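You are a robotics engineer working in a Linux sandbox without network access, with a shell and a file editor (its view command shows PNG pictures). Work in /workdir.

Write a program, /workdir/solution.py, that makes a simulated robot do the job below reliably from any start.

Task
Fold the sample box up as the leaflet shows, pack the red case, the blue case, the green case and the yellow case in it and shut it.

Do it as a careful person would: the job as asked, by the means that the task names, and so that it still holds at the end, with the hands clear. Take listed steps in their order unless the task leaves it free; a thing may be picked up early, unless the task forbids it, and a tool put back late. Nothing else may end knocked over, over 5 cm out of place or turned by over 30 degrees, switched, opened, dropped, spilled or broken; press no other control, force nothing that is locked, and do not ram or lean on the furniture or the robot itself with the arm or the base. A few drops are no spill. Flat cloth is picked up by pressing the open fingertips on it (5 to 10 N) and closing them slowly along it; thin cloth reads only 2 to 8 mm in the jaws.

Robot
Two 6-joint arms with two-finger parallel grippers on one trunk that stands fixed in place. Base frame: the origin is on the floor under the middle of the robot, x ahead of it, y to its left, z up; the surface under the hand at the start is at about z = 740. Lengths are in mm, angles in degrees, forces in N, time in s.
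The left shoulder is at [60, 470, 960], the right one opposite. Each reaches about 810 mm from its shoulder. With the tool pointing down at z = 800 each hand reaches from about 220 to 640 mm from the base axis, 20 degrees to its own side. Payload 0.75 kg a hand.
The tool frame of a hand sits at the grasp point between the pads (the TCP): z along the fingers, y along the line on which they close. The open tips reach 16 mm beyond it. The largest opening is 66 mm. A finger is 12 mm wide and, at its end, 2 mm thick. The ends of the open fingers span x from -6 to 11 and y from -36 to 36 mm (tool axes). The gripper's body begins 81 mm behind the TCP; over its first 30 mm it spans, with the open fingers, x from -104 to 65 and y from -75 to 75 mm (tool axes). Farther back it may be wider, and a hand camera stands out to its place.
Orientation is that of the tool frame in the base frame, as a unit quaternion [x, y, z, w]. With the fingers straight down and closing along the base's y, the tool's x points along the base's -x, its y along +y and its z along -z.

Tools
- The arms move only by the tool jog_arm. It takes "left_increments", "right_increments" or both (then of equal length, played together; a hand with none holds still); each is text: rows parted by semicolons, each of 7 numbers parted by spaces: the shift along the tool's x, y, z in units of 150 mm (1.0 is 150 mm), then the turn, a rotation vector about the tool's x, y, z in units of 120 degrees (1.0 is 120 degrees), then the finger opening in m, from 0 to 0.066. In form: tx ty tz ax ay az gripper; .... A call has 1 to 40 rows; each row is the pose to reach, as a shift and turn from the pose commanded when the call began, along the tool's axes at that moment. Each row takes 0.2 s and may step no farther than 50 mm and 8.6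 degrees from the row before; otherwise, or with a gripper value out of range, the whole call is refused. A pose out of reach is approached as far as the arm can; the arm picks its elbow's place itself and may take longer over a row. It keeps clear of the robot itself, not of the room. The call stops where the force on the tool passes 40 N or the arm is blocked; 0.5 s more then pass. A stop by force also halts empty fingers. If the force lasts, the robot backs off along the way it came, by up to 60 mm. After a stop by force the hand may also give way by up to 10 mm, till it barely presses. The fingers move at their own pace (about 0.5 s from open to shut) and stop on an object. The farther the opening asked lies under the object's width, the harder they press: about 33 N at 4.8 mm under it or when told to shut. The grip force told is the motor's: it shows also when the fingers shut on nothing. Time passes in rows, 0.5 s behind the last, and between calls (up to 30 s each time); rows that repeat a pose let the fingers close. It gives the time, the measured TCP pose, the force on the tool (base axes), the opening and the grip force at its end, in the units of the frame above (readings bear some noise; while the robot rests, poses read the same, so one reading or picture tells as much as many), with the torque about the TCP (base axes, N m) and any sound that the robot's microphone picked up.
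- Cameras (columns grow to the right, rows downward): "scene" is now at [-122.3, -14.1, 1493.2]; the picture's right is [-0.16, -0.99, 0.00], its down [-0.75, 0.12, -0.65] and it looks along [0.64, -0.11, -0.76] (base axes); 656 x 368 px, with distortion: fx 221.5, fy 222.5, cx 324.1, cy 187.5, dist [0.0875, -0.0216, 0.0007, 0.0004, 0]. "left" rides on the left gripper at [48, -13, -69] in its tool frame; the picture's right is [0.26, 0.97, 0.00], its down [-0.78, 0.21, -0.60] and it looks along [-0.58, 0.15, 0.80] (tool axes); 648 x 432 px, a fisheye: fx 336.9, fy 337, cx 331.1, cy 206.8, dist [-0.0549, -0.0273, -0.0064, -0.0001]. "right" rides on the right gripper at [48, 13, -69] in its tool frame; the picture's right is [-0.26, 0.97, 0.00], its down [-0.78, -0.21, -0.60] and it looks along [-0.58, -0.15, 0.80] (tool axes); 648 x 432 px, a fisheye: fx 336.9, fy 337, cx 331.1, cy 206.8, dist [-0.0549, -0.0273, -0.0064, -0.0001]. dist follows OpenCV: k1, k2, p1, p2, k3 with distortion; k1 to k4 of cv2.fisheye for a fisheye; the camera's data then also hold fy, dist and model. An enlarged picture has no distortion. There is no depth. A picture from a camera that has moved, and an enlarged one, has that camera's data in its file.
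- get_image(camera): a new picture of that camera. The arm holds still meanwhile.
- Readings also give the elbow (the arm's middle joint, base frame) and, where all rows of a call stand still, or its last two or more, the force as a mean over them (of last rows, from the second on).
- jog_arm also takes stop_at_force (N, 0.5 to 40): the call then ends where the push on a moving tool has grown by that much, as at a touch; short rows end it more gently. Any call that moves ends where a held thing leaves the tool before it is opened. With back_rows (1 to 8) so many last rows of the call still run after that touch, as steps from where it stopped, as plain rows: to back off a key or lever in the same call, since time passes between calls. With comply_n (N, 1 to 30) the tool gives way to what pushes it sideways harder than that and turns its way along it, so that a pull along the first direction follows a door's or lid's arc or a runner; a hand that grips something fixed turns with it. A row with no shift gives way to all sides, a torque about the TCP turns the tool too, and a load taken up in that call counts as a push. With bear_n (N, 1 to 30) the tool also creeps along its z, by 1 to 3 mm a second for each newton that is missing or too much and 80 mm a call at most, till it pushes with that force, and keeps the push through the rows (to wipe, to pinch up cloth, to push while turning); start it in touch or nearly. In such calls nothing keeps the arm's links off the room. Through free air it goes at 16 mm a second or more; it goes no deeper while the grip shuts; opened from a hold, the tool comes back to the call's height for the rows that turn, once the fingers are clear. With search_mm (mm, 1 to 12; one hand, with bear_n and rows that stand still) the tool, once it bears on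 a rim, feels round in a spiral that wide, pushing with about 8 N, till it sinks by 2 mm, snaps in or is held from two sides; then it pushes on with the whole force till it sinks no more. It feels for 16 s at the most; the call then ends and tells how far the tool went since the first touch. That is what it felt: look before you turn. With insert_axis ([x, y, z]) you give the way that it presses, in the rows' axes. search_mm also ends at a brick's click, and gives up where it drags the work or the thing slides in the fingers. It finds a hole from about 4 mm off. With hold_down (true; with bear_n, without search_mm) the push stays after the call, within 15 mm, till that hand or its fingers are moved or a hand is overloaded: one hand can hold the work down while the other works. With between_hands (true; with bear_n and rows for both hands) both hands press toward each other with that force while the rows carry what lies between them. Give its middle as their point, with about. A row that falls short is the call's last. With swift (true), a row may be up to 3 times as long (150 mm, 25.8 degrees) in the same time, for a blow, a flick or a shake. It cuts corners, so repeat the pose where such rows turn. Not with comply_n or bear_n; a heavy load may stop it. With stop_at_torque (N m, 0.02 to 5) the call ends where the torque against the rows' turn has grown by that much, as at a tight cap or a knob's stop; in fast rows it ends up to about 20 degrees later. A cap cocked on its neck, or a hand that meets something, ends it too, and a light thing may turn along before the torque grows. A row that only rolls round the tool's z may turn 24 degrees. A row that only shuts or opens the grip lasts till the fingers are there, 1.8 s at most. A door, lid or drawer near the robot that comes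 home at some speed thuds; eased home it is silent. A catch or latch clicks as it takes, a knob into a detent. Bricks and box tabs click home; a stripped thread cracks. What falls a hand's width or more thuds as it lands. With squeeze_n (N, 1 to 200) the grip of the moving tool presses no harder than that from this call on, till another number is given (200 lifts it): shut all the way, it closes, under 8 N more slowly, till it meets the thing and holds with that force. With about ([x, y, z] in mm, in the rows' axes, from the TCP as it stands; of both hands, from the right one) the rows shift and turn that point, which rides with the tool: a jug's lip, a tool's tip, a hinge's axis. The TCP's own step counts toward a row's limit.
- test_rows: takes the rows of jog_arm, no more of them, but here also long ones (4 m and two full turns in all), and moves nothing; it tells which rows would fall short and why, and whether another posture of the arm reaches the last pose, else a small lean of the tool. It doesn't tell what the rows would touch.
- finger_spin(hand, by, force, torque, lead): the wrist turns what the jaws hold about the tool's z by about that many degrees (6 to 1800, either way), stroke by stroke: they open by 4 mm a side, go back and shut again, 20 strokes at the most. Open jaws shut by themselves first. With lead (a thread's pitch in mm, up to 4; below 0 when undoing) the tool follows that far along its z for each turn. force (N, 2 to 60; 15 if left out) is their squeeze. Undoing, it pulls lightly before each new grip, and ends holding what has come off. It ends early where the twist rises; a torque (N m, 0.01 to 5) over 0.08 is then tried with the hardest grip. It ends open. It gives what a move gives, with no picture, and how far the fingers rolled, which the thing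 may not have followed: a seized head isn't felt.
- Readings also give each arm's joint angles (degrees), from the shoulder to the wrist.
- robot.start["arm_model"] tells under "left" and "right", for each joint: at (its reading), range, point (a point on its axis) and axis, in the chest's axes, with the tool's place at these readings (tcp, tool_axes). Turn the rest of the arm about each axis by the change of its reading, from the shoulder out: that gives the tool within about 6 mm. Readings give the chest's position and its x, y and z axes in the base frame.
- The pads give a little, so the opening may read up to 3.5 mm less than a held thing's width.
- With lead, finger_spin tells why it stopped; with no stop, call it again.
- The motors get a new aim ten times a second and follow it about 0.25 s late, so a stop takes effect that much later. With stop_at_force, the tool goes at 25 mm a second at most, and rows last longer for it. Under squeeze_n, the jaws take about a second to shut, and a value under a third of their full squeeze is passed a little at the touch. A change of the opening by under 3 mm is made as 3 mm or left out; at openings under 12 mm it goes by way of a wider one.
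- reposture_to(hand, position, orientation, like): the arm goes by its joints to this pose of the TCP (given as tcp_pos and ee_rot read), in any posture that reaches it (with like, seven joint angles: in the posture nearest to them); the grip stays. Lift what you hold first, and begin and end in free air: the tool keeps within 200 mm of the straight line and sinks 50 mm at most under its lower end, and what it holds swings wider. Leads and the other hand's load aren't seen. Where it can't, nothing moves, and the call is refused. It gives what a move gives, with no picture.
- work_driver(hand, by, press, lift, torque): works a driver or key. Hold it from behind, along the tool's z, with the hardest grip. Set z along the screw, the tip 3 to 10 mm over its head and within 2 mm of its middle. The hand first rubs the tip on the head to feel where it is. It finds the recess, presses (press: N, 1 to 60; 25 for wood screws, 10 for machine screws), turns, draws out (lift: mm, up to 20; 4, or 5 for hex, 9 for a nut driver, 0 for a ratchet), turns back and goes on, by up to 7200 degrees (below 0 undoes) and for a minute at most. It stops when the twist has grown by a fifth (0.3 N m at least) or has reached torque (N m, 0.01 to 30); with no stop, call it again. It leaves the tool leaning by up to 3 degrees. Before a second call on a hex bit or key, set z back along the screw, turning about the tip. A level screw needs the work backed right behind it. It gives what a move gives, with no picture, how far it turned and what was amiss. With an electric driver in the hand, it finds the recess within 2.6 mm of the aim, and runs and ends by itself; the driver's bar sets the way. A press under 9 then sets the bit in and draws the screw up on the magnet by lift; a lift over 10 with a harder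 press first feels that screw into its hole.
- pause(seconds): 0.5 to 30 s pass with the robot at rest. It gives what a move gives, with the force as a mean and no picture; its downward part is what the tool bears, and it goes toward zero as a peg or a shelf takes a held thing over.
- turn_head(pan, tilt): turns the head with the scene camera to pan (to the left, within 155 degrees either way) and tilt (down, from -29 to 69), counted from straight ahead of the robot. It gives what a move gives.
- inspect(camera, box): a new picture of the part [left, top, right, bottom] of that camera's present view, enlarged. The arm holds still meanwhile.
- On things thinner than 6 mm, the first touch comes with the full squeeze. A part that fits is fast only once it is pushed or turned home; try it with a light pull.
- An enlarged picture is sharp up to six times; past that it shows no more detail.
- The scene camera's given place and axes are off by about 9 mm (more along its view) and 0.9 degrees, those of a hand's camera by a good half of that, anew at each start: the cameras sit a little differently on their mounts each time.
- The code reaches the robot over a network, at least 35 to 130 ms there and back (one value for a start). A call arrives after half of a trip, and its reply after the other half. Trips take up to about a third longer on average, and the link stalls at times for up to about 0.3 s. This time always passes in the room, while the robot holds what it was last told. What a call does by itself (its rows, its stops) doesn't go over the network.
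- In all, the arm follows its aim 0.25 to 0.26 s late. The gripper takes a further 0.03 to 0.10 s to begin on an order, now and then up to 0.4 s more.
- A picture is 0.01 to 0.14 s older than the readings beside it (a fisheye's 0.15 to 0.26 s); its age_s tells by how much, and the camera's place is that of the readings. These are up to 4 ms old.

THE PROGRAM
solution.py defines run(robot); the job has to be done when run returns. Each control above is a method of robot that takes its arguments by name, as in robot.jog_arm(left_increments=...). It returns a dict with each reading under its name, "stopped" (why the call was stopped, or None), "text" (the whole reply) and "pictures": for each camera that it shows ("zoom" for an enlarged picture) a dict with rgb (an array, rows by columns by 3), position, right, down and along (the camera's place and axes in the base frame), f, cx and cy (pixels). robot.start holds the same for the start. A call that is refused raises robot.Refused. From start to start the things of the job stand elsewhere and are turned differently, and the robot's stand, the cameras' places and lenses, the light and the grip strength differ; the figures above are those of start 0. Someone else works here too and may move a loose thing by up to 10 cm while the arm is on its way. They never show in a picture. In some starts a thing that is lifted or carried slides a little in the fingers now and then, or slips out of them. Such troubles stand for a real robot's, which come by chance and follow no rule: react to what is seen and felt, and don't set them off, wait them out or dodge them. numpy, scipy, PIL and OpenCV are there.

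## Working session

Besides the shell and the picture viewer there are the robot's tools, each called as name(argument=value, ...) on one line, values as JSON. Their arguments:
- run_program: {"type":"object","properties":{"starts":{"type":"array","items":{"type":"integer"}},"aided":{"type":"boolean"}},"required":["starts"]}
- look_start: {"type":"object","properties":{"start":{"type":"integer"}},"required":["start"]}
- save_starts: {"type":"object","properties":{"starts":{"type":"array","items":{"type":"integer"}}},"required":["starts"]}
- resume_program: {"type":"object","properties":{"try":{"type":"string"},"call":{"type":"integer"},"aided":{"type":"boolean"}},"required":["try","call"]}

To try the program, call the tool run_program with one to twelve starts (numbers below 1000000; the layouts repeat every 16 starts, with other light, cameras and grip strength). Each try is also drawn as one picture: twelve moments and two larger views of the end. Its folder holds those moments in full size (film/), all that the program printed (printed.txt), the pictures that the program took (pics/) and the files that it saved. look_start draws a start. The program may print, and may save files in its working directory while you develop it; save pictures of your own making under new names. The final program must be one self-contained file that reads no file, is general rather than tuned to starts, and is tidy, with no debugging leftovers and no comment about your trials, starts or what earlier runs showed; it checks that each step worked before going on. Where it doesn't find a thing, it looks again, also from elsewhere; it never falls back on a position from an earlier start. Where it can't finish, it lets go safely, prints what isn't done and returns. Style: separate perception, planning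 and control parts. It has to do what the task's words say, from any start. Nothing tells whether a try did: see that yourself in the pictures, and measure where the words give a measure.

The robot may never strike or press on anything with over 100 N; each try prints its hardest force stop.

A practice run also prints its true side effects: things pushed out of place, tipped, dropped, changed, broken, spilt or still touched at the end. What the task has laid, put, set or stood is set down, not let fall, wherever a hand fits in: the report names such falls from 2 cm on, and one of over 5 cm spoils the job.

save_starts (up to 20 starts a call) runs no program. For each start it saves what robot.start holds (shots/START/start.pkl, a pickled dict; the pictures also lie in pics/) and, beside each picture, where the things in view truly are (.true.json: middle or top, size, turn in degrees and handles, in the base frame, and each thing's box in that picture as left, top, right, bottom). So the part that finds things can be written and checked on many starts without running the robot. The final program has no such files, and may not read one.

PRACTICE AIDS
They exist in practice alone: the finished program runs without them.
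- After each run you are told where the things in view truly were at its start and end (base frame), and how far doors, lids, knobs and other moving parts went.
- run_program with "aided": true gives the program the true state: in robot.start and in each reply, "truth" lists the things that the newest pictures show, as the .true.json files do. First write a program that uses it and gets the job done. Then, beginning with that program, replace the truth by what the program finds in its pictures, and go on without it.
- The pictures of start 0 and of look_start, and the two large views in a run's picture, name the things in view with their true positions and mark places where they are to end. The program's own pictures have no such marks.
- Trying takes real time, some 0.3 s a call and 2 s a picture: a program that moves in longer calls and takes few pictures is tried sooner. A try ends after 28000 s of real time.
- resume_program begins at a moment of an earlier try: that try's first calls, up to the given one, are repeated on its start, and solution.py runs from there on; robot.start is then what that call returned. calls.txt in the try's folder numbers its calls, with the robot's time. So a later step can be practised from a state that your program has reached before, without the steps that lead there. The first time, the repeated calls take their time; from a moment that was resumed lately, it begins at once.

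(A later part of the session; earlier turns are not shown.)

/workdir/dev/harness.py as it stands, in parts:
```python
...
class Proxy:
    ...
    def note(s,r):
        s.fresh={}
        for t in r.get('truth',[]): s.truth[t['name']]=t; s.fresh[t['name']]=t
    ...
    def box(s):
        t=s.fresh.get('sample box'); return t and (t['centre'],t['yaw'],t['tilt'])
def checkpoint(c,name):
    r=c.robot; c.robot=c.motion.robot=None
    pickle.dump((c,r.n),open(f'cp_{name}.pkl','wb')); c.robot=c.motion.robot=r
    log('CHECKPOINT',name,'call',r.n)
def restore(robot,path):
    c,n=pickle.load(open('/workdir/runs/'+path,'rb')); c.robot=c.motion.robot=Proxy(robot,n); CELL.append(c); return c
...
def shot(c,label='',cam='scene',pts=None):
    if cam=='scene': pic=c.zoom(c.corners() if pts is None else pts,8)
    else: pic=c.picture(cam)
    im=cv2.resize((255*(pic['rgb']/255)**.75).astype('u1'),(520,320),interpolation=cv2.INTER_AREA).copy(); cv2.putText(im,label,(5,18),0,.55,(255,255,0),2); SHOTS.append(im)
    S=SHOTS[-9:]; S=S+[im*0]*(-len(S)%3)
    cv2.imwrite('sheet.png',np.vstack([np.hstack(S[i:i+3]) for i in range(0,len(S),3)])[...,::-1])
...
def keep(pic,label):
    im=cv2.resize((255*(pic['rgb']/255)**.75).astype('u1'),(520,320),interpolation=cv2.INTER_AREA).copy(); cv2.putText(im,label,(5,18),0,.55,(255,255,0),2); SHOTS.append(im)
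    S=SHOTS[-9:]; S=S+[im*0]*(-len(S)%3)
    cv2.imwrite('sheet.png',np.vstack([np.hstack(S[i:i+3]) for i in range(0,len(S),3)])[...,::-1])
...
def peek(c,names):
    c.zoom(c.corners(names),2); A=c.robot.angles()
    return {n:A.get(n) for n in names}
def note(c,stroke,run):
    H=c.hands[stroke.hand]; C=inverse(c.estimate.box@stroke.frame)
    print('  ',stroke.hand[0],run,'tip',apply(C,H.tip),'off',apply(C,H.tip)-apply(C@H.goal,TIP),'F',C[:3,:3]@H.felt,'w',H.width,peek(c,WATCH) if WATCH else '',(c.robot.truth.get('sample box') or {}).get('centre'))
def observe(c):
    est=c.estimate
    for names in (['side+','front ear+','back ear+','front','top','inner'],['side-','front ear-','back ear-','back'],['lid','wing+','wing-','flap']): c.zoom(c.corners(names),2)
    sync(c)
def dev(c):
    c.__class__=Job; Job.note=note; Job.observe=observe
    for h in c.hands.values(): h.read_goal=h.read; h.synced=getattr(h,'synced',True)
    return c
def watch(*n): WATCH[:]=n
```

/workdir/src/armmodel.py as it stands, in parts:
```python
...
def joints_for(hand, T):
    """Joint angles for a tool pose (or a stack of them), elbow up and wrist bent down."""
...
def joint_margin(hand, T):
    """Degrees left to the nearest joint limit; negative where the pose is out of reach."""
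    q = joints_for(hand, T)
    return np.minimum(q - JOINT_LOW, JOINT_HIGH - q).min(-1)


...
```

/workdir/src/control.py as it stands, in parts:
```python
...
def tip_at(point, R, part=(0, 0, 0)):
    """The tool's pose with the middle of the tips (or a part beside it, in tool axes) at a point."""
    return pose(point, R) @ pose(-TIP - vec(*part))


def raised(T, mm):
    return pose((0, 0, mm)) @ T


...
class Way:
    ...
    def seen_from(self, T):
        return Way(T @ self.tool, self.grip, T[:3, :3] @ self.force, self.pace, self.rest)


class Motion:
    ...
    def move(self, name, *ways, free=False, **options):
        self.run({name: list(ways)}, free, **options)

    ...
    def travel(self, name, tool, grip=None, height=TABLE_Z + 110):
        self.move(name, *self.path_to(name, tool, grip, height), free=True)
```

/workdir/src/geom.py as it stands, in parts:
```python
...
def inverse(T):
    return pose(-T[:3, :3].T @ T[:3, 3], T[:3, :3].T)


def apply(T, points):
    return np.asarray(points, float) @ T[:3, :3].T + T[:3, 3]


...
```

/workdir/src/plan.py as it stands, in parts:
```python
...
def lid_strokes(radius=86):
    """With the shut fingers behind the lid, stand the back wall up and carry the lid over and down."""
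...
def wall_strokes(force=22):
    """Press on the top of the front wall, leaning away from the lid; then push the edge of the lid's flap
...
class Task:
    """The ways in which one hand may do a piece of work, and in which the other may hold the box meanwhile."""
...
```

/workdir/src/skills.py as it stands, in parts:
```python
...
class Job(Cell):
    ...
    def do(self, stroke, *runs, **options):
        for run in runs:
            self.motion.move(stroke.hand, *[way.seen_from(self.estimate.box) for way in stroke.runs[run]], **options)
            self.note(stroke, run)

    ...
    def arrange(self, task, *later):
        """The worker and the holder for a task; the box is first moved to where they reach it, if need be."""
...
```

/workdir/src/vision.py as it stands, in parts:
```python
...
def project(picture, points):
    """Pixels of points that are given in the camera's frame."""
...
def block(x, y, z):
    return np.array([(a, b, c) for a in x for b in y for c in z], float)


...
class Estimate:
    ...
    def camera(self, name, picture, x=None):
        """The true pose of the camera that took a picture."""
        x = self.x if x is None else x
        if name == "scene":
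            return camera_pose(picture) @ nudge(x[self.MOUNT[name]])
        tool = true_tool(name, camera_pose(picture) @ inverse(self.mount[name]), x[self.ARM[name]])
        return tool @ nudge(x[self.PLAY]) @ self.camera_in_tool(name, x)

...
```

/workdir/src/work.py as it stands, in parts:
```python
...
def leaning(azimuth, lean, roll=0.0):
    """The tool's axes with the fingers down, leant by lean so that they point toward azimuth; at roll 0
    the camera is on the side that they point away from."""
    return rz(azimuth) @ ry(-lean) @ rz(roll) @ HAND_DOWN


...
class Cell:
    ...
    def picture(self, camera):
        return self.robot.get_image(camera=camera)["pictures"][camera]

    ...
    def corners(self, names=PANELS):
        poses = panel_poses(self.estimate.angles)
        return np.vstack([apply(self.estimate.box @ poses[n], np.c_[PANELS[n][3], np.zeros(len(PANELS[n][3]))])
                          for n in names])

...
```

```bash
cd /workdir; cat src/plan.py
```

```text
from work import *

# ======================================================================================
# Planning: strokes of a hand in the box frame, and where the box has to lie for them
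# ======================================================================================


def edge_points(solid, step=16.0):
    """Points along the edges of a solid made by block()."""
    points = []
    for i in range(8):
        for j in (i | 1, i | 2, i | 4):
            if j != i:
                count = int(np.linalg.norm(solid[j] - solid[i]) / step) + 2
                points.append(np.linspace(solid[i], solid[j], count))
    return np.unique(np.vstack(points).round(3), axis=0)


BODY_POINTS = {h: np.vstack([edge_points(s) for s in hand_body_solids(h)]) for h in SIDE}


def finger_points(opening, sides=(1, -1), step=1.0):
    """Points along the long edges of the fingers."""
    z = np.arange(16, -81, -step)
    table = np.array([(at, *x, *y) for at, x, y in FINGER_SECTIONS])[::-1]
    x0, x1, y0, y1 = (np.interp(z, table[:, 0], table[:, k]) for k in range(1, 5))
    return np.vstack([np.c_[x, s * (opening / 2 + y), z] for s in sides for x in (x0, x1) for y in (y0, y1)])


def hand_points(hand, T, opening):
    return apply(T, np.vstack([BODY_POINTS[hand], finger_points(opening, step=12.0)]))


def box_clearance(points, angles):
    """Least distance of points (box frame) from the panels that don't lie on the table."""
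    least = np.inf
    for name, T in panel_poses(angles).items():
        outline = PANELS[name][3]
        if apply(T, np.c_[outline, np.zeros(len(outline))])[:, 2].max() > 6:
            p = apply(inverse(T), points)
            outside = np.maximum(np.r_[outline.min(0), 0] - p, p - np.r_[outline.max(0), CARD])
            least = min(least, np.linalg.norm(np.maximum(outside, 0), axis=1).min())
    return least


def crease_frame(hinge, along, angles=None):
    """In the box frame: origin on the crease, x across it to the flap lying flat, z to the inner face."""
    parent, at, axis, _ = PANELS[hinge]
    return panel_poses(angles or {})[parent] @ pose(at + np.abs(axis) * along,
                                                     np.stack([np.cross(UP, axis), -axis, UP], 1))


def crease_torque(hinge, angle):
    """N mm that it takes to fold a crease to this angle."""
    _, _, axis, outline = PANELS[hinge]
    return 1.1 * np.ptp(outline @ axis[:2]) * min(angle / 10, 1)


def rest_angle(folded):
    """Where a crease springs back to."""
    return 0.52 * (folded - 10) + 1.2


def jaws(point, finger, tilt, opening, flip, lean=0.0):
    """The tool in a crease frame, closing across the crease, with a fingertip (1: the outer one, -1: the
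    inner one) at point (x, z). Tilt raises the outer one; lean turns the hand about the line between them."""
    across = vec(cos(tilt), 0, sin(tilt))
    z = ry(-tilt) @ vec(0, sin(lean), -cos(lean))
    middle = vec(point[0], 0, point[1]) + ry(-tilt) @ vec(-finger * opening / 2, 0, TIP_HALF_WIDTH * abs(sin(lean)))
    return tip_at(middle, np.stack([np.cross(flip * across, z), flip * across, z], 1))


class Stroke:
    """What one hand does, as named runs of waypoints in the box frame; the first waypoint is in free air."""

    def __init__(self, hand, frame=np.eye(4), cost=0.0, **runs):
        self.hand, self.cost, self.frame = hand, cost, frame
        self.runs = {name: [way.seen_from(frame) for way in ways] for name, ways in runs.items()}
        ways = [way for run in self.runs.values() for way in run]
        self.first = ways[0]
        self.keys, opening = [(raised_to(ways[0].tool, 110), ways[0].grip)], None
        for way in ways:
            opening = opening if way.grip is None else way.grip
            mm, degrees = gap_between(self.keys[-1][0], way.tool)
            if mm > 25 or degrees > 12 or way is ways[-1] or way.force @ way.force > 50 and mm > 4:
                self.keys.append((way.tool, opening))

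    def points(self):
        return np.vstack([hand_points(self.hand, T, opening) for T, opening in self.keys])

    def tree(self):
        return cKDTree(self.points)

    def margin(self, boxes, room):
        """For each pose of the box: by how many mm, roughly, it may lie off before this stroke fails."""
        margin = np.min([3 * joint_margin(self.hand, boxes @ T) - 9 for T, _ in self.keys], 0)
        open_ = np.flatnonzero(margin > 0)
        if len(open_):
            low = self.points[self.points[:, 2] < PLATE_Z + 14 - TABLE_Z]
            margin[open_] = np.minimum(margin[open_], room.clearance(boxes[open_], low))
        return margin


class Room:
    def clearance(self, boxes, points):
        x = boxes[:, 0, :3] @ points.T + boxes[:, 0, 3:]
        return np.where(points[:, 2] > 15, x - PLATE_X - 12, 99).min(1)


def hands_apart(worker, holder):
    held = hand_points(holder.hand, holder.runs["press"][-1].tool, 0)
    return worker.tree.query(held, distance_upper_bound=60)[0].min()


def variants(alongs, leans=(0,)):
    return itertools.product(SIDE, alongs, leans, (1, -1))


def crack_strokes(hinge, width, alongs, tilt=36):
    """Pin the card beside a flat flap with one fingertip, nip the flap's edge with the other, and tilt."""
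    inner, down = (width + 5 - 65, CARD / 2), (0, 0, -31)
    for hand, along, lean, flip in variants(alongs):
        def at(t, opening):
            return jaws(inner, -1, t, opening, flip, lean)
        nip = width - inner[0] - 2
        yield Stroke(hand, crease_frame(hinge, along),
                     hover=[Way(raised(at(-3, 65), 9), 65)],
                     press=[Way(at(-3, 65), force=down, pace=4, rest=1)],
                     nip=[Way(at(-3, nip), nip - 20, down, pace=1, rest=3)],
                     tilt=[Way(at(-1.5, nip), force=down, pace=1, rest=1), Way(at(8, nip), force=down, pace=3),
                           Way(at(tilt, nip - 4), nip - 26, down, pace=6)],
                     leave=[Way(at(tilt - 10, 62), 66, (0, 0, -4), pace=8), Way(raised(at(0, 64), 14), pace=12)])


def lift_path(width, start, angle):
    """Where the tip of an upright finger is when its face, set beside the edge of a flap at the start
    angle, has pushed it to this angle."""
    grip = max(width * sin(start) - CARD / 2, 4.0)
    if angle <= 90:
        x, z = width * cos(angle) + CARD / 2 * sin(angle), width * sin(angle) - CARD / 2 * cos(angle)
        return vec(x - 0.088 * grip, z - grip)
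    return (ry(-angle) @ (width - 12, 0, -CARD / 2))[::2]


def sweep_strokes(hinge, width, alongs, start, end, press):
    """Fold a flap that stands a little off the table over, with the inner face of one finger."""
    for hand, along, lean, flip in variants(alongs, (0, 15, -15)):
        def at(angle, shift=(0, 0)):
            return jaws(lift_path(width, start, angle) + shift, 1, -3 if angle < 40 else 0, 66, flip, lean)

        def push(angle):
            return ry(-angle) @ (0, 0, crease_torque(hinge, angle) / (width - 12)) - (2 * (angle < 60), 0, 0)
        fold = [Way(at(a), force=push(a), pace=5) for a in np.linspace(start, end, 12)]
        yield Stroke(hand, crease_frame(hinge, along), cost=abs(lean),
                     hover=[Way(at(start, (8, 9)), 66)],
                     fold=[Way(at(start, (8, 1)), pace=5)] + fold,
                     press=[Way(at(end), force=ry(-end) @ (0, 0, press), pace=3, rest=3)],
                     leave=[Way(at(110), pace=8), Way(at(90, (14, 0)), pace=8), Way(at(90, (14, 25)))])


def ear_strokes(ear, end=139, start=0, height=8):
    """Take an ear of a standing side loosely between the fingertips and turn it in."""
    s = 1 if "+" in ear else -1
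    radius = 47 if "front" in ear else 42
    frame = crease_frame(ear, s * (SIDE_U + height), {"side" + ear[-1]: 90}) @ pose((0, 0, -0.5))
    upward = frame[2, :3]
    for hand, lean, flip in itertools.product(SIDE, (0, 12, -12), (1, -1)):
        def at(angle, opening, back=0.0, up=0.0):
            z, y = ry(-angle) @ (-upward * cos(lean) + (sin(lean), 0, 0)), ry(-angle) @ (0, 0, flip)
            tip = ry(-angle) @ (radius, 0, opening / 2 - CARD / 2 - back) + up * upward
            return tip_at(tip, np.stack([np.cross(y, z), y, z], 1))
        fold = [Way(at(a, 6), force=ry(-a) @ (0, 0, crease_torque(ear, a) / radius), pace=10)
                for a in np.linspace(start, end, 11)[1:]]
        yield Stroke(hand, frame, cost=abs(lean),
                     hover=[Way(at(start, 40, 22, 54 - height), 40)],
                     fold=[Way(at(start, 40, 20), pace=10), Way(at(start, 6, 1.6), 6, pace=5)] + fold,
                     leave=[Way(at(a, 6), pace=10) for a in np.linspace(end, 0.6 * end, 5)[1:]]
                     + [Way(at(0.6 * end, 16, 6), 16), Way(at(0.6 * end, 16, 6, 63 - height), pace=12)])


def on_inner_wall(front, top, inner, from_end):
    """In the front wall's crease frame: (x, z) of a point on the back of the inner wall at these angles."""
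    def way(angle):
        return vec(cos(angle), sin(angle))
    return (WALL_H * way(front) + (TOP_V - INNER_V) * way(front + top) + CARD / 2 * way(front + top + inner - 90)
            + (INNER_V - INNER_END_V - from_end) * way(front + top + inner))


def roll_strokes(start=16, tilt=50):
    """Scoop up the front wall with the upper finger and roll its inner wall over, while the lower finger
    backs it from outside; the jaws end shut on the foot of both."""
    ramp = vec(sin(tilt - 24), cos(tilt - 24))
    for hand, along, lean, flip in variants((0,), (0, 15, -15)):
        def upper(point, opening, push=0.0):
            return Way(jaws(point, -1, -tilt, opening, flip, lean), opening, (-push, 0, 0), pace=6)

        def both(top, inner, radius, slope, slack):
            point = on_inner_wall(90, top, inner, INNER_V - INNER_END_V - radius)
            opening = (CARD / 2 + slack - point[0]) / cos(slope)
            push = ry(-90 - top - inner) @ vec(0.3, 0, 1) * 290 / (radius + 8)
            return Way(jaws(point, -1, -slope, opening, flip, lean), opening, push, pace=3)
        end = on_inner_wall(0, 1, start, 0)
        scoop = [upper(on_inner_wall(*angles, 0) - grip * ramp, 0, 1.5) for angles, grip in
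                 (((0, 1, start), end[1] - 1), ((6, 5, 22), 13), ((14, 10, 28), 15), ((30, 10, 30), 16))]
        rise = [upper(on_inner_wall(front, 10, 28, from_end), opening, 2.5)
                for front, from_end, opening in ((45, 14, 0), (60, 20, 0), (74, 29, 10), (86, 35, 20))]
        roll = [both(*state) for state in ((10, 24, 8, 50, 4), (28, 25, 8.5, 48, 4), (45, 26, 9, 42, 3), (62, 27, 10, 35, 3),
                                           (78, 28, 11, 28, 3), (96, 30, 12, 20, 3), (97, 42, 20, 14, 3), (97, 52, 29, 8, 3),
                                           (97, 58, 36, 3, 3))]
        home = jaws((-8, 10), -1, 0, 9.5, flip, lean)
        yield Stroke(hand, crease_frame("front", along), cost=abs(lean),
                     hover=[upper((end[0] + 8, 11), 0)],
                     fold=[upper((end[0] + 8, 1.5), 0)] + scoop + rise, roll=roll,
                     shut=[Way(home, 0, pace=2, rest=3)],
                     leave=[Way(home, 40, rest=1), Way(raised(home, 50), pace=12)])


def lift_strokes(flap, angle=30):
    """Pinch the standing lid flap and raise the lid by it, so that the back wall stays off the table."""
    for hand, along, lean, flip in variants((0, -45, 45), (0, 15, -15)):
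        def at(back, opening, up=0.0):
            frame = crease_frame("flap", along, {"back": back})
            point = (ry(-flap) @ (20 + up, 0, -opening / 2))[::2]
            T = frame @ jaws(point, 1, flap - 90, opening, flip, lean)
            return inverse(crease_frame("flap", along)) @ T
        yield Stroke(hand, crease_frame("flap", along), cost=abs(lean) + abs(along) / 9,
                     hover=[Way(at(0, 36, 26), 36)],
                     pinch=[Way(at(0, 36), pace=10), Way(at(0, CARD), 0, rest=3)],
                     lift=[Way(at(a, CARD), pace=12) for a in (angle / 3, angle / 1.5, angle, angle / 1.5, angle * 0.42)],
                     leave=[Way(at(angle * 0.42, 30), 30, rest=1), Way(at(angle * 0.42, 30, 35))])


def behind_lid(back, lid, radius):
    """In the back wall's crease frame: (x, z) of a point on the outside of the lid."""
    return (ry(-back) @ (WALL_H, 0, 0) + ry(-back - lid) @ (radius, 0, -CARD / 2))[::2]


def back_strokes(end=94):
    """Slip the lower finger under the lid's end and raise it till the back wall stands."""
    reach = FLAP_V - WALL_V
    for hand, along, lean, flip in variants((0, -30, 30), (0, 15, -15)):
        def at(point, back, push=0.0, pace=15):
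            return Way(jaws(point, 1, -50 + max(back - 45, 0) / 2, 66, flip, lean), 66, ry(-back) @ (0, 0, push), pace)
        rise = [at(behind_lid(a, 0, 123 + a / 10), a, 1.6) for a in np.linspace(8, end, 10)]
        yield Stroke(hand, crease_frame("back", along), cost=abs(lean) + abs(along) / 3,
                     hover=[at((reach + 22, 30), 0)],
                     fold=[at((reach + 14, 1.5), 0, pace=8), at((reach - 18, 1.5), 0, pace=6)] + rise,
                     leave=[at(behind_lid(a, 0, 130), a) for a in (78, 62, 46, 32)]
                     + [at(behind_lid(32, 0, 190), 32), at(behind_lid(32, 0, 190) + (10, 70), 32)])


def lid_strokes(radius=86):
    """With the shut fingers behind the lid, stand the back wall up and carry the lid over and down."""
    for hand, along, lean, flip in variants((0, -30, 30), (0, 15, -15)):
        def at(point, push=(0, 0, 0), pace=12, rest=0):
            return Way(jaws(point, -1, -48, -3, flip, lean), 0, push, pace, rest)

        def behind(back, lid, r, pace=12, more=(0, 0, 0)):
            torque = crease_torque("lid", 90) - 65 * sin(lid)
            return at(behind_lid(back, lid, r), ry(-back - lid) @ (0, 0, torque / r) + more, pace)
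        shut = behind_lid(90, 90, radius + 4)
        yield Stroke(hand, crease_frame("back", along), cost=abs(lean) + abs(along) / 3,
                     hover=[at(behind_lid(30, 0, 190))],
                     fold=[at(behind_lid(26, 0, 120))] + [behind(a, 0, r) for a, r in ((45, 105), (60, 100), (75, 90))]
                     + [behind(90, a, radius - 8 + a / 8) for a in np.linspace(0, 60, 6)],
                     low=[behind(90, 70, radius, 5)],
                     brace=[behind(90, 70, radius, 4, (-k, 0, -k)) for k in (0, 0.3, 1, 1.5)],
                     tuck=[behind(90, 83, radius, 2, (-1, 0, -5))],
                     press=[at(shut, (-1, 0, -6), 3), at(shut, (-2, 0, -12), 3, 2)],
                     leave=[at(shut, pace=3), at(shut + (0, 12), pace=4), at(shut + (12, 60))])


def wall_strokes(force=22):
    """Press on the top of the front wall, leaning away from the lid; then push the edge of the lid's flap
    in over the wall with the upright back of a finger."""
    for hand, along, lean, flip in variants((0, -40, 40), (0, 15, -15)):
        def at(shift, tilt, push=(0, 0, 0), pace=4, rest=0):
            return Way(jaws(vec(0, WALL_H + CARD / 2) + shift, -1, -tilt, 0, flip, lean), 0, push, pace, rest)
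        stroke = Stroke(hand, crease_frame("front", along), cost=abs(lean) / 3 + abs(along) / 5, hover=[at((-3, 9), 42)],
                        press=[at((-3, 0), 42, (-3, 0, -force / 2)), at((-3, 0), 42, (-6, 0, -force), rest=1)],
                        off=[at((-3, 0), 42, (0, 0, -5)), at((3, 5), 42), at((40, 12), 42, pace=10), at((40, 6), 22, pace=10)],
                        brace=[at((x, 6), 22, (-push, 0, 0), 4) for x, push in ((10, 0), (2, 1), (-6, 2.5), (-13, 3.5))],
                        leave=[at((0, 8), 22), at((25, 20), 22, pace=8)])
        stroke.states = ()
        yield stroke


LEANS = [(0, 0)] + [(azimuth, lean) for lean in (15, 30) for azimuth in range(0, 360, 45)]


def hold_strokes(spots, states, force=22):
    """Press the card on the table with the shut fingers."""
    for hand, spot, (azimuth, lean), roll in itertools.product(SIDE, spots, LEANS, (0, 90, 180, 270)):
        R = leaning(azimuth, lean, roll)
        T = tip_at((*spot, CARD + TIP_HALF_WIDTH * abs(R[2, 0])), R)
        stroke = Stroke(hand, cost=lean / 3 + 3 * spots.index(spot), hover=[Way(raised(T, 9), 0)],
                        press=[Way(T, force=(0, 0, -force), pace=4, rest=1)], leave=[Way(raised(T, 15), pace=5)])
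        stroke.states = states
        yield stroke


def clamp_strokes(force=22):
    """Pinch a side at its foot so that it stands upright, and press the box on the table."""
    for side in ("side+", "side-"):
        for hand, (along, away), flip in itertools.product(SIDE, ((45, 0), (34, 15), (18, 28)), (1, -1)):
            lean = -away if "+" in side else away

            def at(x, z, opening):
                return jaws((x, z), -1, 3, opening, flip, lean)
            stroke = Stroke(hand, crease_frame(side, along), cost=abs(lean) / 3,
                            hover=[Way(at(-8, 52, 36), 36)],
                            reach=[Way(at(-8, 4, 36), pace=10)],
                            pinch=[Way(at(-CARD / 2, 4, CARD), 0, pace=4, rest=4)],
                            press=[Way(at(-CARD / 2, CARD / 2, CARD), force=(0, 0, -force), pace=4, rest=1)],
                            leave=[Way(at(-CARD / 2, 5, CARD), pace=4), Way(at(-8, 6, 20), 20, rest=1), Way(at(-8, 52, 20), pace=12)])
            stroke.states = ()
            yield stroke


class Task:
    """The ways in which one hand may do a piece of work, and in which the other may hold the box meanwhile."""

    def __init__(self, workers, holders=()):
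        self.workers, self.holders = list(workers), list(holders)
        self.apart = {}

    def go_together(self, i, j):
        if (i, j) not in self.apart:
            worker, holder = self.workers[i], self.holders[j]
            if j not in self.apart:
                self.apart[j] = all(box_clearance(holder.points, angles) > 10 for angles in holder.states)
            self.apart[i, j] = worker.hand != holder.hand and self.apart[j] and hands_apart(worker, holder) > 23
        return self.apart[i, j]

    def margins(self, boxes, room):
        return [np.array([s.margin(boxes, room) for s in strokes]) for strokes in (self.workers, self.holders)]

    def pick(self, margins, k, least):
        """The best worker and holder for the k-th pose, or None."""
        def ranked(strokes, margin):
            good = np.flatnonzero(margin[:, k] >= least)
            return sorted(good, key=lambda i: strokes[i].cost - min(margin[i, k], 25))
        for i in ranked(self.workers, margins[0]):
            if not self.holders:
                return self.workers[i], None
            for j in ranked(self.holders, margins[1]):
                if self.go_together(i, j):
                    return self.workers[i], self.holders[j]
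        return None
```

```bash
cd /workdir; cat src/skills.py dev/harness.py
```

```text
from plan import *


class Job(Cell):
    room = Room()

    def note(self, *a):
        pass

    # ---- hands -----------------------------------------------------------------------

    def park(self, *hands):
        for hand in hands or SIDE:
            if gap_between(self.hands[hand].goal, self.park_pose(hand))[0] > 1:
                self.motion.travel(hand, self.park_pose(hand))

    def approach(self, stroke):
        way = stroke.first.seen_from(self.estimate.box)
        self.motion.travel(stroke.hand, way.tool, way.grip)

    def aim(self, stroke):
        self.motion.move(stroke.hand, stroke.first.seen_from(self.estimate.box), free=True)
        self.motion.settle(stroke.hand)

    def do(self, stroke, *runs, **options):
        for run in runs:
            self.motion.move(stroke.hand, *[way.seen_from(self.estimate.box) for way in stroke.runs[run]], **options)
            self.note(stroke, run)

    def do_both(self, strokes, run, **options):
        self.motion.run({s.hand: [way.seen_from(self.estimate.box) for way in s.runs[run]] for s in strokes}, **options)
        for stroke in strokes:
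            self.note(stroke, run)

    # ---- where the box lies --------------------------------------------------------------

    def arrange(self, task, *later):
        """The worker and the holder for a task; the box is first moved to where they reach it, if need be."""
        for _ in range(5):
            here = self.estimate.box[None]
            chosen = task.pick(task.margins(here, self.room), 0, 4)
            if chosen:
                return chosen
            self.park()
            shifts = np.array(list(itertools.product(np.arange(-200, 201, 12.5), repeat=2)))
            boxes = np.array([pose((*shift, 0)) @ here[0] for shift in shifts])
            cost = np.linalg.norm(shifts, axis=1)
            for rank, other in enumerate(later):
                served = np.min([m.max(0) for m in other.margins(boxes, self.room) if len(m)], 0) >= 14
                cost += 80 / (1 + rank / 2) * ~served
            margins = task.margins(boxes, self.room)
            best = next((k for k in np.argsort(cost) if task.pick(margins, k, 16)), None)
            if best is None:
                raise Failed("no place for the box")
            self.shift_box(boxes[best])
        raise Failed("the box would not go to its place")

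    def shift_box(self, target):
        """Press on the card and slide it."""
        est = self.estimate
        strokes = list(hold_strokes([(0, 20), (0, -30), (0, 100)], (), 12))
        both = np.array([est.box, target])
        ranked = sorted(strokes, key=lambda s: s.cost - min(s.margin(both, self.room).min(), 25) * 3)
        stroke = next(s for s in ranked if box_clearance(s.points, est.angles) > 10)
        hand = self.hands[stroke.hand]
        self.approach(stroke)
        self.do(stroke, "press")
        start, way, pressed = hand.tip, target[:3, 3] - est.box[:3, 3], hand.goal
        lead = 4 * unit(way)
        for _ in range(3):
            self.motion.move(hand.name, Way(pose(way + lead) @ pressed, force=(0, 0, -12), pace=15))
            short = (way - (hand.tip - start)) * (1, 1, 0)
            if np.linalg.norm(short) < 4:
                break
            lead += short
        moved = (hand.tip - start) * (1, 1, 0)
        self.motion.move(hand.name, Way(pose(moved) @ pressed, force=(0, 0, -5)), Way(pose(moved + 15 * UP) @ pressed, pace=5))
        est.x[est.BOX][:2] += moved[:2]
        print("shifted", way, moved)
        self.park(hand.name)
        self.observe()

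    # ---- folds ---------------------------------------------------------------------------

    def crack(self, hinge, task, *later):
        """Start a flat flap."""
        for _ in range(6):
            stroke, _ = self.arrange(task, *later)
            self.park(*(h for h in SIDE if h != stroke.hand))
            self.approach(stroke)
            self.observe()
            self.aim(stroke)
            self.do(stroke, "press")
            self.do(stroke, "nip", "tilt", squeeze_n=7.5)
            print("grasp", self.motion.reply[stroke.hand + "_grasp_force"])
            self.do(stroke, "leave")
            self.observe()
            if self.estimate.angles[hinge] > 11:
                return
        raise Failed("a flap could not be lifted")

    def hold(self, holder):
        self.approach(holder)
        self.do(holder, "press")

    def fold(self, task, *later, dwell=0):
        worker, holder = self.arrange(task, *later)
        self.park()
        self.hold(holder)
        self.approach(worker)
        self.observe()
        self.aim(worker)
        self.do(worker, "fold")
        if "press" in worker.runs:
            self.do(worker, "press")
        if dwell:
            self.motion.take(self.robot.pause(seconds=dwell))
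        self.do(worker, "leave")
        self.park(worker.hand)
        self.do(holder, "leave")
        self.park()
        self.observe()
import sys, os, pickle, time, builtins, traceback
sys.path.insert(0,'/workdir/src')
from skills import *
np.set_printoptions(precision=1, suppress=True, linewidth=170)
OUT=open('out.txt','w')
def log(*a): builtins._print(*[round(float(v),2) if isinstance(v,(float,np.floating)) else v for v in a],file=OUT,flush=True)
if not hasattr(builtins,'_print'): builtins._print=builtins.print
builtins.print=log
TRUE={'front wall':'front','wall top':'top','inner wall':'inner','back wall':'back','lid':'lid','lid flap':'flap'}
for w,t in (('left','-'),('right','+')):
    TRUE.update({w+' side':'side'+t,w+' front ear':'front ear'+t,w+' back ear':'back ear'+t,w+' lid wing':'wing'+t})
class Proxy:
    def __init__(s,robot,n=0): s.r=robot; s.n=n; s.start=robot.start; s.Refused=robot.Refused; s.truth={}; s.fresh={}; s.note(robot.start); s.hist=[]
    def note(s,r):
        s.fresh={}
        for t in r.get('truth',[]): s.truth[t['name']]=t; s.fresh[t['name']]=t
    def __getattr__(s,k):
        f=getattr(s.r,k)
        def g(**kw):
            s.n+=1; r=f(**kw); s.note(r); return r
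        return g
    def angles(s): return {TRUE[n[11:]]:round(t['now'],1) for n,t in s.fresh.items() if n[11:] in TRUE and n.startswith('sample box')}
    def box(s):
        t=s.fresh.get('sample box'); return t and (t['centre'],t['yaw'],t['tilt'])
def checkpoint(c,name):
    r=c.robot; c.robot=c.motion.robot=None
    pickle.dump((c,r.n),open(f'cp_{name}.pkl','wb')); c.robot=c.motion.robot=r
    log('CHECKPOINT',name,'call',r.n)
def restore(robot,path):
    c,n=pickle.load(open('/workdir/runs/'+path,'rb')); c.robot=c.motion.robot=Proxy(robot,n); CELL.append(c); return c
CELL=[]
SHOTS=[]
def shot(c,label='',cam='scene',pts=None):
    if cam=='scene': pic=c.zoom(c.corners() if pts is None else pts,8)
    else: pic=c.picture(cam)
    im=cv2.resize((255*(pic['rgb']/255)**.75).astype('u1'),(520,320),interpolation=cv2.INTER_AREA).copy(); cv2.putText(im,label,(5,18),0,.55,(255,255,0),2); SHOTS.append(im)
    S=SHOTS[-9:]; S=S+[im*0]*(-len(S)%3)
    cv2.imwrite('sheet.png',np.vstack([np.hstack(S[i:i+3]) for i in range(0,len(S),3)])[...,::-1])
def state(c,h,label=''):
    H=c.hands[h]; B=inverse(c.estimate.box)
    log(label,h,'tip',apply(B,H.tip),'goal',apply(B@H.goal,TIP),'F',B[:3,:3]@H.felt,'w',H.width,{k:v for k,v in c.robot.angles().items() if abs(v)>.25},c.robot.box())
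def guarded(f):
    def run(robot):
        try: f(robot)
        except Exception: log(traceback.format_exc())
        if CELL: checkpoint(CELL[-1],'end')
    return run
def sync(c,label='',show=False):
    """box pose from the scene camera, hinge angles from the truth"""
    est=c.estimate
    pic=c.zoom(c.corners(),10)
    for n,t in c.robot.truth.items():
        if n[11:] in TRUE and n.startswith('sample box'): est.expect(TRUE[n[11:]],t['now'],0.05)
    est.box_may_have_moved(8,3)
    r=est.see_box('scene',pic,c.solids(),(24,16,10,6,4,3,3))
    print('sync',label,int(r[0]),r[1],est.x[est.BOX],c.robot.box(),' '.join('%s:%d'%(k.replace('front ear','fe').replace('back ear','be'),round(v)) for k,v in est.angles.items() if abs(v)>1.6))
    if show: keep(pic,label)
    return est.box
def keep(pic,label):
    im=cv2.resize((255*(pic['rgb']/255)**.75).astype('u1'),(520,320),interpolation=cv2.INTER_AREA).copy(); cv2.putText(im,label,(5,18),0,.55,(255,255,0),2); SHOTS.append(im)
    S=SHOTS[-9:]; S=S+[im*0]*(-len(S)%3)
    cv2.imwrite('sheet.png',np.vstack([np.hstack(S[i:i+3]) for i in range(0,len(S),3)])[...,::-1])
def cheat(c):
    b=c.robot.truth['sample box']; c.estimate.reset(c.estimate.BOX,(b['centre'][0]+4,b['centre'][1]+1,b['yaw']),(3,3,1))
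SERVO=[]
_take=Motion.take
def take(self,reply):
    _take(self,reply)
    for n,h in self.hands.items():
        if h.command is not None and not reply.get('stopped'): SERVO.append((n,h.command.copy(),h.read.copy(),h.felt.copy(),vec(*reply[n+'_moment']),vec(*reply[n+'_joint angles'])))
    pickle.dump(SERVO,open('servo.pkl','wb'))
    return reply
Motion.take=take
WATCH=[]
def peek(c,names):
    c.zoom(c.corners(names),2); A=c.robot.angles()
    return {n:A.get(n) for n in names}
def note(c,stroke,run):
    H=c.hands[stroke.hand]; C=inverse(c.estimate.box@stroke.frame)
    print('  ',stroke.hand[0],run,'tip',apply(C,H.tip),'off',apply(C,H.tip)-apply(C@H.goal,TIP),'F',C[:3,:3]@H.felt,'w',H.width,peek(c,WATCH) if WATCH else '',(c.robot.truth.get('sample box') or {}).get('centre'))
def observe(c):
    est=c.estimate
    for names in (['side+','front ear+','back ear+','front','top','inner'],['side-','front ear-','back ear-','back'],['lid','wing+','wing-','flap']): c.zoom(c.corners(names),2)
    sync(c)
def dev(c):
    c.__class__=Job; Job.note=note; Job.observe=observe
    for h in c.hands.values(): h.read_goal=h.read; h.synced=getattr(h,'synced',True)
    return c
def watch(*n): WATCH[:]=n
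```

View /workdir/start0/pics/000_scene.png

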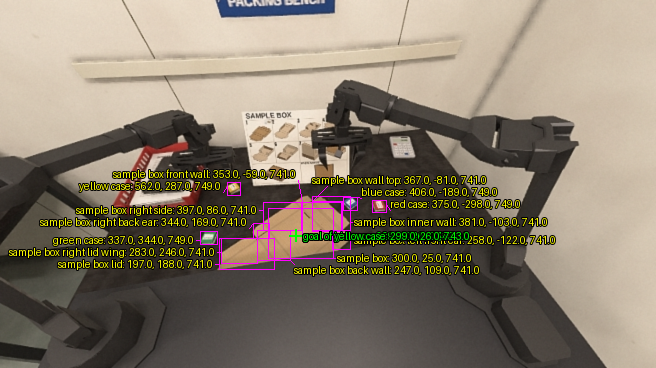

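```bash
cd /workdir; cat > solution.py <<'EOF'
import sys; sys.path.insert(0,'/workdir/dev')
from harness import *
@guarded
def run(robot):
    c=dev(restore(robot,'031_start10/cp_end.pkl')); m=c.motion
    c.observe()
    for h in SIDE:
        p=vec(390,340*SIDE[h],940); T=tip_at(p,leaning(-88*SIDE[h],35))
        print(h,joints_for(h,T),joint_margin(h,T))
        m.travel(h,T)
    out=[]
    for cam in ('scene','left','right'):
        pic=c.picture(cam); keep(pic,cam)
        px=project(pic,apply(inverse(c.estimate.camera(cam,pic)),c.corners()))
        size=pic['rgb'].shape[1::-1]
        lo,hi=np.clip(px.min(0)-10,0,size),np.clip(px.max(0)+10,0,size)
        z=c.robot.inspect(camera=cam,box=[int(v) for v in (*lo,*hi)])['pictures']['zoom']
        print(cam,lo,hi,z['rgb'].shape,{k:v for k,v in z.items() if k!='rgb'},{k:v for k,v in pic.items() if k!='rgb'})
        out.append((cam,pic,z))
    for cam,pic,z in out: keep(z,cam)
    pickle.dump(out,open('views.pkl','wb'))
EOF
```

```text
(no output)
```

resume_program(try="031_start10", call=296, aided=true)

```text
start 10: the program ran to its end; ended at 458 s after 12 calls; force stops 0; side effects: none; picture: runs/068_start10/film.png
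truly, at the start (base frame, mm): sample box middle [357.0, -25.0, 741.0], turned -8.0 degrees; red case middle [339.0, -344.0, 749.0], turned -161.0 degrees; sample box inside top [357.0, -24.0, 743.0], turned -8.0 degrees; blue case middle [377.0, -268.0, 749.0], turned 156.0 degrees; green case middle [276.0, 315.0, 749.0], turned 180.0 degrees; yellow case middle [474.0, 343.0, 749.0], turned -114.0 degrees; sample box inner wall middle [337.0, -174.0, 741.0], turned to 0.0 degrees (shut 90.0, open 0.0); sample box wall top middle [340.0, -149.0, 741.0], turned to -0.0 degrees (shut 90.0, open 0.0); sample box front wall middle [343.0, -124.0, 741.0], turned to -0.0 degrees (shut 90.0, open 0.0); sample box right front ear middle [456.0, -141.0, 741.0], turned to -0.0 degrees (shut 90.0, open 0.0); sample box lid middle [383.0, 166.0, 741.0], turned to 0.0 degrees (shut 90.0, open 0.0); sample box left front ear middle [230.0, -111.0, 741.0], turned to -0.0 degrees (shut 90.0, open 0.0); sample box right side middle [470.0, -41.0, 741.0], turned to 0.0 degrees (shut 90.0, open 0.0); sample box lid flap middle [395.0, 255.0, 741.0], turned to 0.0 degrees (shut 90.0, open 0.0); sample box left lid wing middle [280.0, 183.0, 741.0], turned to 0.0 degrees (shut 90.0, open 0.0); sample box back wall middle [370.0, 73.0, 741.0], turned to -0.0 degrees (shut 90.0, open 0.0)
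truly, at the end (base frame, mm): sample box middle [380.0, 21.0, 742.0], turned -16.0 degrees; red case middle [339.0, -344.0, 749.0], turned -161.0 degrees; sample box inside top [380.0, 23.0, 743.0], turned -16.0 degrees; blue case middle [377.0, -268.0, 749.0], turned 156.0 degrees; green case middle [276.0, 315.0, 749.0], turned 180.0 degrees; yellow case middle [474.0, 343.0, 749.0], turned -114.0 degrees; sample box lid flap middle [456.0, 294.0, 742.0], turned to 0.0 degrees (shut 90.0, open 0.0); sample box left lid wing middle [333.0, 238.0, 742.0], turned to 0.1 degrees (shut 90.0, open 0.0); sample box lid middle [432.0, 207.0, 741.0], turned to 0.0 degrees (shut 90.0, open 0.0); sample box left back ear middle [331.0, 115.0, 769.0], turned to 80.6 degrees (shut 90.0, open 0.0); sample box right lid wing middle [533.0, 182.0, 742.0], turned to 0.1 degrees (shut 90.0, open 0.0); sample box back wall middle [407.0, 117.0, 742.0], turned to -0.1 degrees (shut 90.0, open 0.0); sample box inner wall middle [339.0, -124.0, 742.0], turned to 0.0 degrees (shut 90.0, open 0.0); sample box wall top middle [346.0, -99.0, 742.0], turned to 0.8 degrees (shut 90.0, open 0.0); sample box right front ear middle [427.0, -73.0, 771.0], turned to 80.4 degrees (shut 90.0, open 0.0); sample box right back ear middle [471.0, 76.0, 770.0], turned to 80.3 degrees (shut 90.0, open 0.0)
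truly, parts that move: sample box inner wall turns from 90 (shut) to 0 (open) degrees: 0 at the start, 0 to 0 on the way, 0 at the end; sample box wall top turns from 90 (shut) to 0 (open) degrees: -0 at the start, -0 to 0.9 on the way, 0.8 at the end; sample box front wall turns from 90 (shut) to 0 (open) degrees: -0 at the start, -0.1 to 0.6 on the way, -0 at the end; sample box right front ear turns from 90 (shut) to 0 (open) degrees: -0 at the start, -3.9 to 139.1 on the way, 80.4 at the end; sample box lid turns from 90 (shut) to 0 (open) degrees: 0 at the start, -0.3 to 0.4 on the way, 0 at the end; sample box left front ear turns from 90 (shut) to 0 (open) degrees: -0 at the start, -4.6 to 138.4 on the way, 80.2 at the end; sample box right side turns from 90 (shut) to 0 (open) degrees: 0 at the start, 0 to 137.4 on the way, 74.7 at the end; sample box lid flap turns from 90 (shut) to 0 (open) degrees: 0 at the start, 0 to 0 on the way, 0 at the end
```

```bash
cd /workdir; d=$(ls -d runs/*/ | tail -1); cat ${d}out.txt; cp ${d}sheet.png s.png
```

```text
sync  276 378 [384.1  22.1 -15.5] ([380.0, 21.0, 742.0], -16.0, 0) side+:75 fe+:80 be+:80 side-:77 fe-:80 be-:81
left [ -1.6   0.2 117.8 -39.   65.4 104.3] 52.18
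right [   1.6    0.2  117.8   39.    65.4 -104.3] 52.18
scene [228.5 147.3] [375.4 232.7] (373, 656, 3) {'position': array([-127.6,    0. , 1485.1]), 'right': array([ 0., -1.,  0.]), 'down': array([-0.8,  0. , -0.6]), 'along': array([ 0.6,  0. , -0.8]), 'f': 1031.2, 'cx': 425.6, 'cy': 177.9, 'age_s': 0.102} {'position': array([-127.6,    0. , 1485.1]), 'right': array([ 0., -1.,  0.]), 'down': array([-0.8,  0. , -0.6]), 'along': array([ 0.6,  0. , -0.8]), 'f': 233.1, 'cx': 324.1, 'cy': 187.5, 'fy': 234.1, 'dist': array([ 0.1, -0. ,  0. ,  0. ,  0. ]), 'model': 'radial', 'age_s': 0.092}
left [194.   0.] [517.2 204.8] (648, 648, 3) {'position': array([373.2, 424.2, 981.6]), 'right': array([ 1. ,  0.2, -0.1]), 'down': array([ 0.2, -0.3,  0.9]), 'along': array([ 0.2, -0.9, -0.4]), 'f': 482.2, 'cx': 258.2, 'cy': 542.6, 'age_s': 0.182} {'position': array([373.2, 424.2, 981.6]), 'right': array([ 1. ,  0.2, -0.1]), 'down': array([ 0.2, -0.3,  0.9]), 'along': array([ 0.2, -0.9, -0.4]), 'f': 336.9, 'cx': 331.1, 'cy': 206.8, 'fy': 337.0, 'dist': array([-0.1, -0. , -0. , -0. ]), 'model': 'fisheye', 'age_s': 0.159}
right [288.4  54.3] [474.5 223.8] (648, 648, 3) {'position': array([ 373.4, -426.7,  982.9]), 'right': array([-1. ,  0.2,  0.2]), 'down': array([0.2, 0.3, 0.9]), 'along': array([ 0.2,  0.9, -0.3]), 'f': 1001.0, 'cx': 140.7, 'cy': 569.1, 'age_s': 0.197} {'position': array([ 373.4, -426.6,  982.9]), 'right': array([-1. ,  0.2,  0.2]), 'down': array([0.2, 0.3, 0.9]), 'along': array([ 0.2,  0.9, -0.3]), 'f': 336.9, 'cx': 331.1, 'cy': 206.8, 'fy': 337.0, 'dist': array([-0.1, -0. , -0. , -0. ]), 'model': 'fisheye', 'age_s': 0.221}
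CHECKPOINT end call 308
```

View /workdir/s.png

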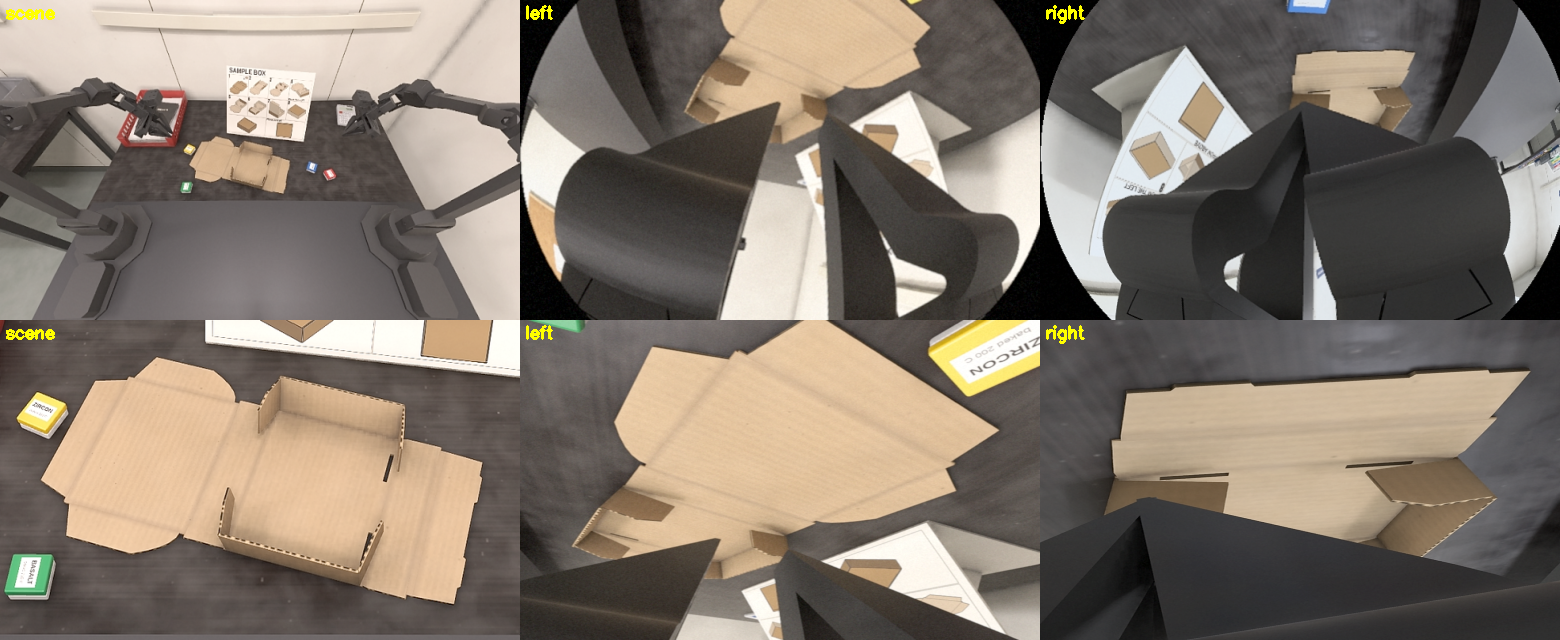

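```bash
cd /workdir; cat > solution.py <<'EOF'
import sys; sys.path.insert(0,'/workdir/dev')
from harness import *
@guarded
def run(robot):
    c=dev(restore(robot,'066_start10/cp_over.pkl')); m=c.motion
    watch('back','lid','flap')
    t=Task(lid_strokes(),wall_strokes()); w,h=c.arrange(t)
    c.do(h,'off'); c.do(w,'low'); c.observe()
    W=c.hands[w.hand]; H=c.hands[h.hand]; F=c.estimate.box@h.frame
    for k in range(4):
        L=peek(c,['lid'])['lid']
        if L>70.5: break
        m.move(w.hand,Way(raised(W.goal,-min(1.5*(72-L),5)),force=W.force,pace=2)); note(c,w,'down')
    c.observe(); checkpoint(c,'low')
    shot(c,'low',h.hand)
    for way in h.runs['brace']:
        m.move(h.hand,way.seen_from(c.estimate.box)); note(c,h,'brace')
    shot(c,'brace',pts=H.tip+block((-40,40),(-50,50),(-10,70))); shot(c,'brace',h.hand)
    checkpoint(c,'brace')
    for k in range(5):
        m.move(w.hand,Way(raised(W.goal,-4),force=(0,0,-3),pace=2)); note(c,w,'down'); print('      H',apply(inverse(F),H.tip),F[:3,:3].T@H.felt)
    shot(c,'tuck',pts=H.tip+block((-40,40),(-50,50),(-10,70))); shot(c,'tuck',h.hand)
EOF
```

```text
(no output)
```

resume_program(try="066_start10", call=734, aided=true)

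```text
start 10: the program ran to its end; ended at 1100 s after 42 calls; force stops 0; side effects: flat box lid is still touched; picture: runs/069_start10/film.png
truly, at the start (base frame, mm): sample box middle [357.0, -25.0, 741.0], turned -8.0 degrees; red case middle [339.0, -344.0, 749.0], turned -161.0 degrees; sample box inside top [357.0, -24.0, 743.0], turned -8.0 degrees; blue case middle [377.0, -268.0, 749.0], turned 156.0 degrees; green case middle [276.0, 315.0, 749.0], turned 180.0 degrees; yellow case middle [474.0, 343.0, 749.0], turned -114.0 degrees; sample box inner wall middle [337.0, -174.0, 741.0], turned to 0.0 degrees (shut 90.0, open 0.0); sample box wall top middle [340.0, -149.0, 741.0], turned to -0.0 degrees (shut 90.0, open 0.0); sample box front wall middle [343.0, -124.0, 741.0], turned to -0.0 degrees (shut 90.0, open 0.0); sample box right front ear middle [456.0, -141.0, 741.0], turned to -0.0 degrees (shut 90.0, open 0.0); sample box lid middle [383.0, 166.0, 741.0], turned to 0.0 degrees (shut 90.0, open 0.0); sample box left front ear middle [230.0, -111.0, 741.0], turned to -0.0 degrees (shut 90.0, open 0.0); sample box right side middle [470.0, -41.0, 741.0], turned to 0.0 degrees (shut 90.0, open 0.0); sample box lid flap middle [395.0, 255.0, 741.0], turned to 0.0 degrees (shut 90.0, open 0.0); sample box left lid wing middle [280.0, 183.0, 741.0], turned to 0.0 degrees (shut 90.0, open 0.0); sample box back wall middle [370.0, 73.0, 741.0], turned to -0.0 degrees (shut 90.0, open 0.0)
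truly, at the end (base frame, mm): red case middle [339.0, -344.0, 749.0], turned -161.0 degrees; blue case middle [317.0, -262.0, 749.0], turned 150.0 degrees; green case middle [276.0, 315.0, 749.0], turned 180.0 degrees; yellow case middle [474.0, 343.0, 749.0], turned -114.0 degrees; sample box lid middle [352.0, -114.0, 787.0], turned to 92.2 degrees (shut 90.0, open 0.0); sample box wall top middle [334.0, -192.0, 787.0], turned to 88.4 degrees (shut 90.0, open 0.0); sample box lid flap middle [335.0, -184.0, 770.0], turned to 87.3 degrees (shut 90.0, open 0.0); sample box inner wall middle [334.0, -189.0, 765.0], turned to 90.7 degrees (shut 90.0, open 0.0); sample box front wall middle [333.0, -196.0, 764.0], turned to 89.3 degrees (shut 90.0, open 0.0); sample box back wall middle [368.0, -45.0, 764.0], turned to 87.2 degrees (shut 90.0, open 0.0); sample box left front ear middle [272.0, -178.0, 764.0], turned to 89.6 degrees (shut 90.0, open 0.0); sample box right lid wing middle [433.0, -136.0, 770.0], turned to 101.5 degrees (shut 90.0, open 0.0); sample box right side middle [440.0, -142.0, 764.0], turned to 89.1 degrees (shut 90.0, open 0.0); sample box left lid wing middle [269.0, -97.0, 770.0], turned to 96.6 degrees (shut 90.0, open 0.0); sample box left back ear middle [303.0, -34.0, 764.0], turned to 89.3 degrees (shut 90.0, open 0.0); sample box left side middle [261.0, -100.0, 764.0], turned to 89.2 degrees (shut 90.0, open 0.0)
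truly, parts that move: sample box inner wall turns from 90 (shut) to 0 (open) degrees: 0 at the start, 0 to 90.7 on the way, 90.7 at the end; sample box wall top turns from 90 (shut) to 0 (open) degrees: -0 at the start, -0 to 88.5 on the way, 88.4 at the end; sample box front wall turns from 90 (shut) to 0 (open) degrees: -0 at the start, -0 to 90.6 on the way, 89.3 at the end; sample box right front ear turns from 90 (shut) to 0 (open) degrees: -0 at the start, -0 to -0 on the way, -0 at the end; sample box lid turns from 90 (shut) to 0 (open) degrees: 0 at the start, 0 to 92.2 on the way, 92.2 at the end; sample box left front ear turns from 90 (shut) to 0 (open) degrees: -0 at the start, -0 to 89.6 on the way, 89.6 at the end; sample box right side turns from 90 (shut) to 0 (open) degrees: 0 at the start, 0 to 89.2 on the way, 89.1 at the end; sample box lid flap turns from 90 (shut) to 0 (open) degrees: 0 at the start, 0 to 106.3 on the way, 87.3 at the end
```

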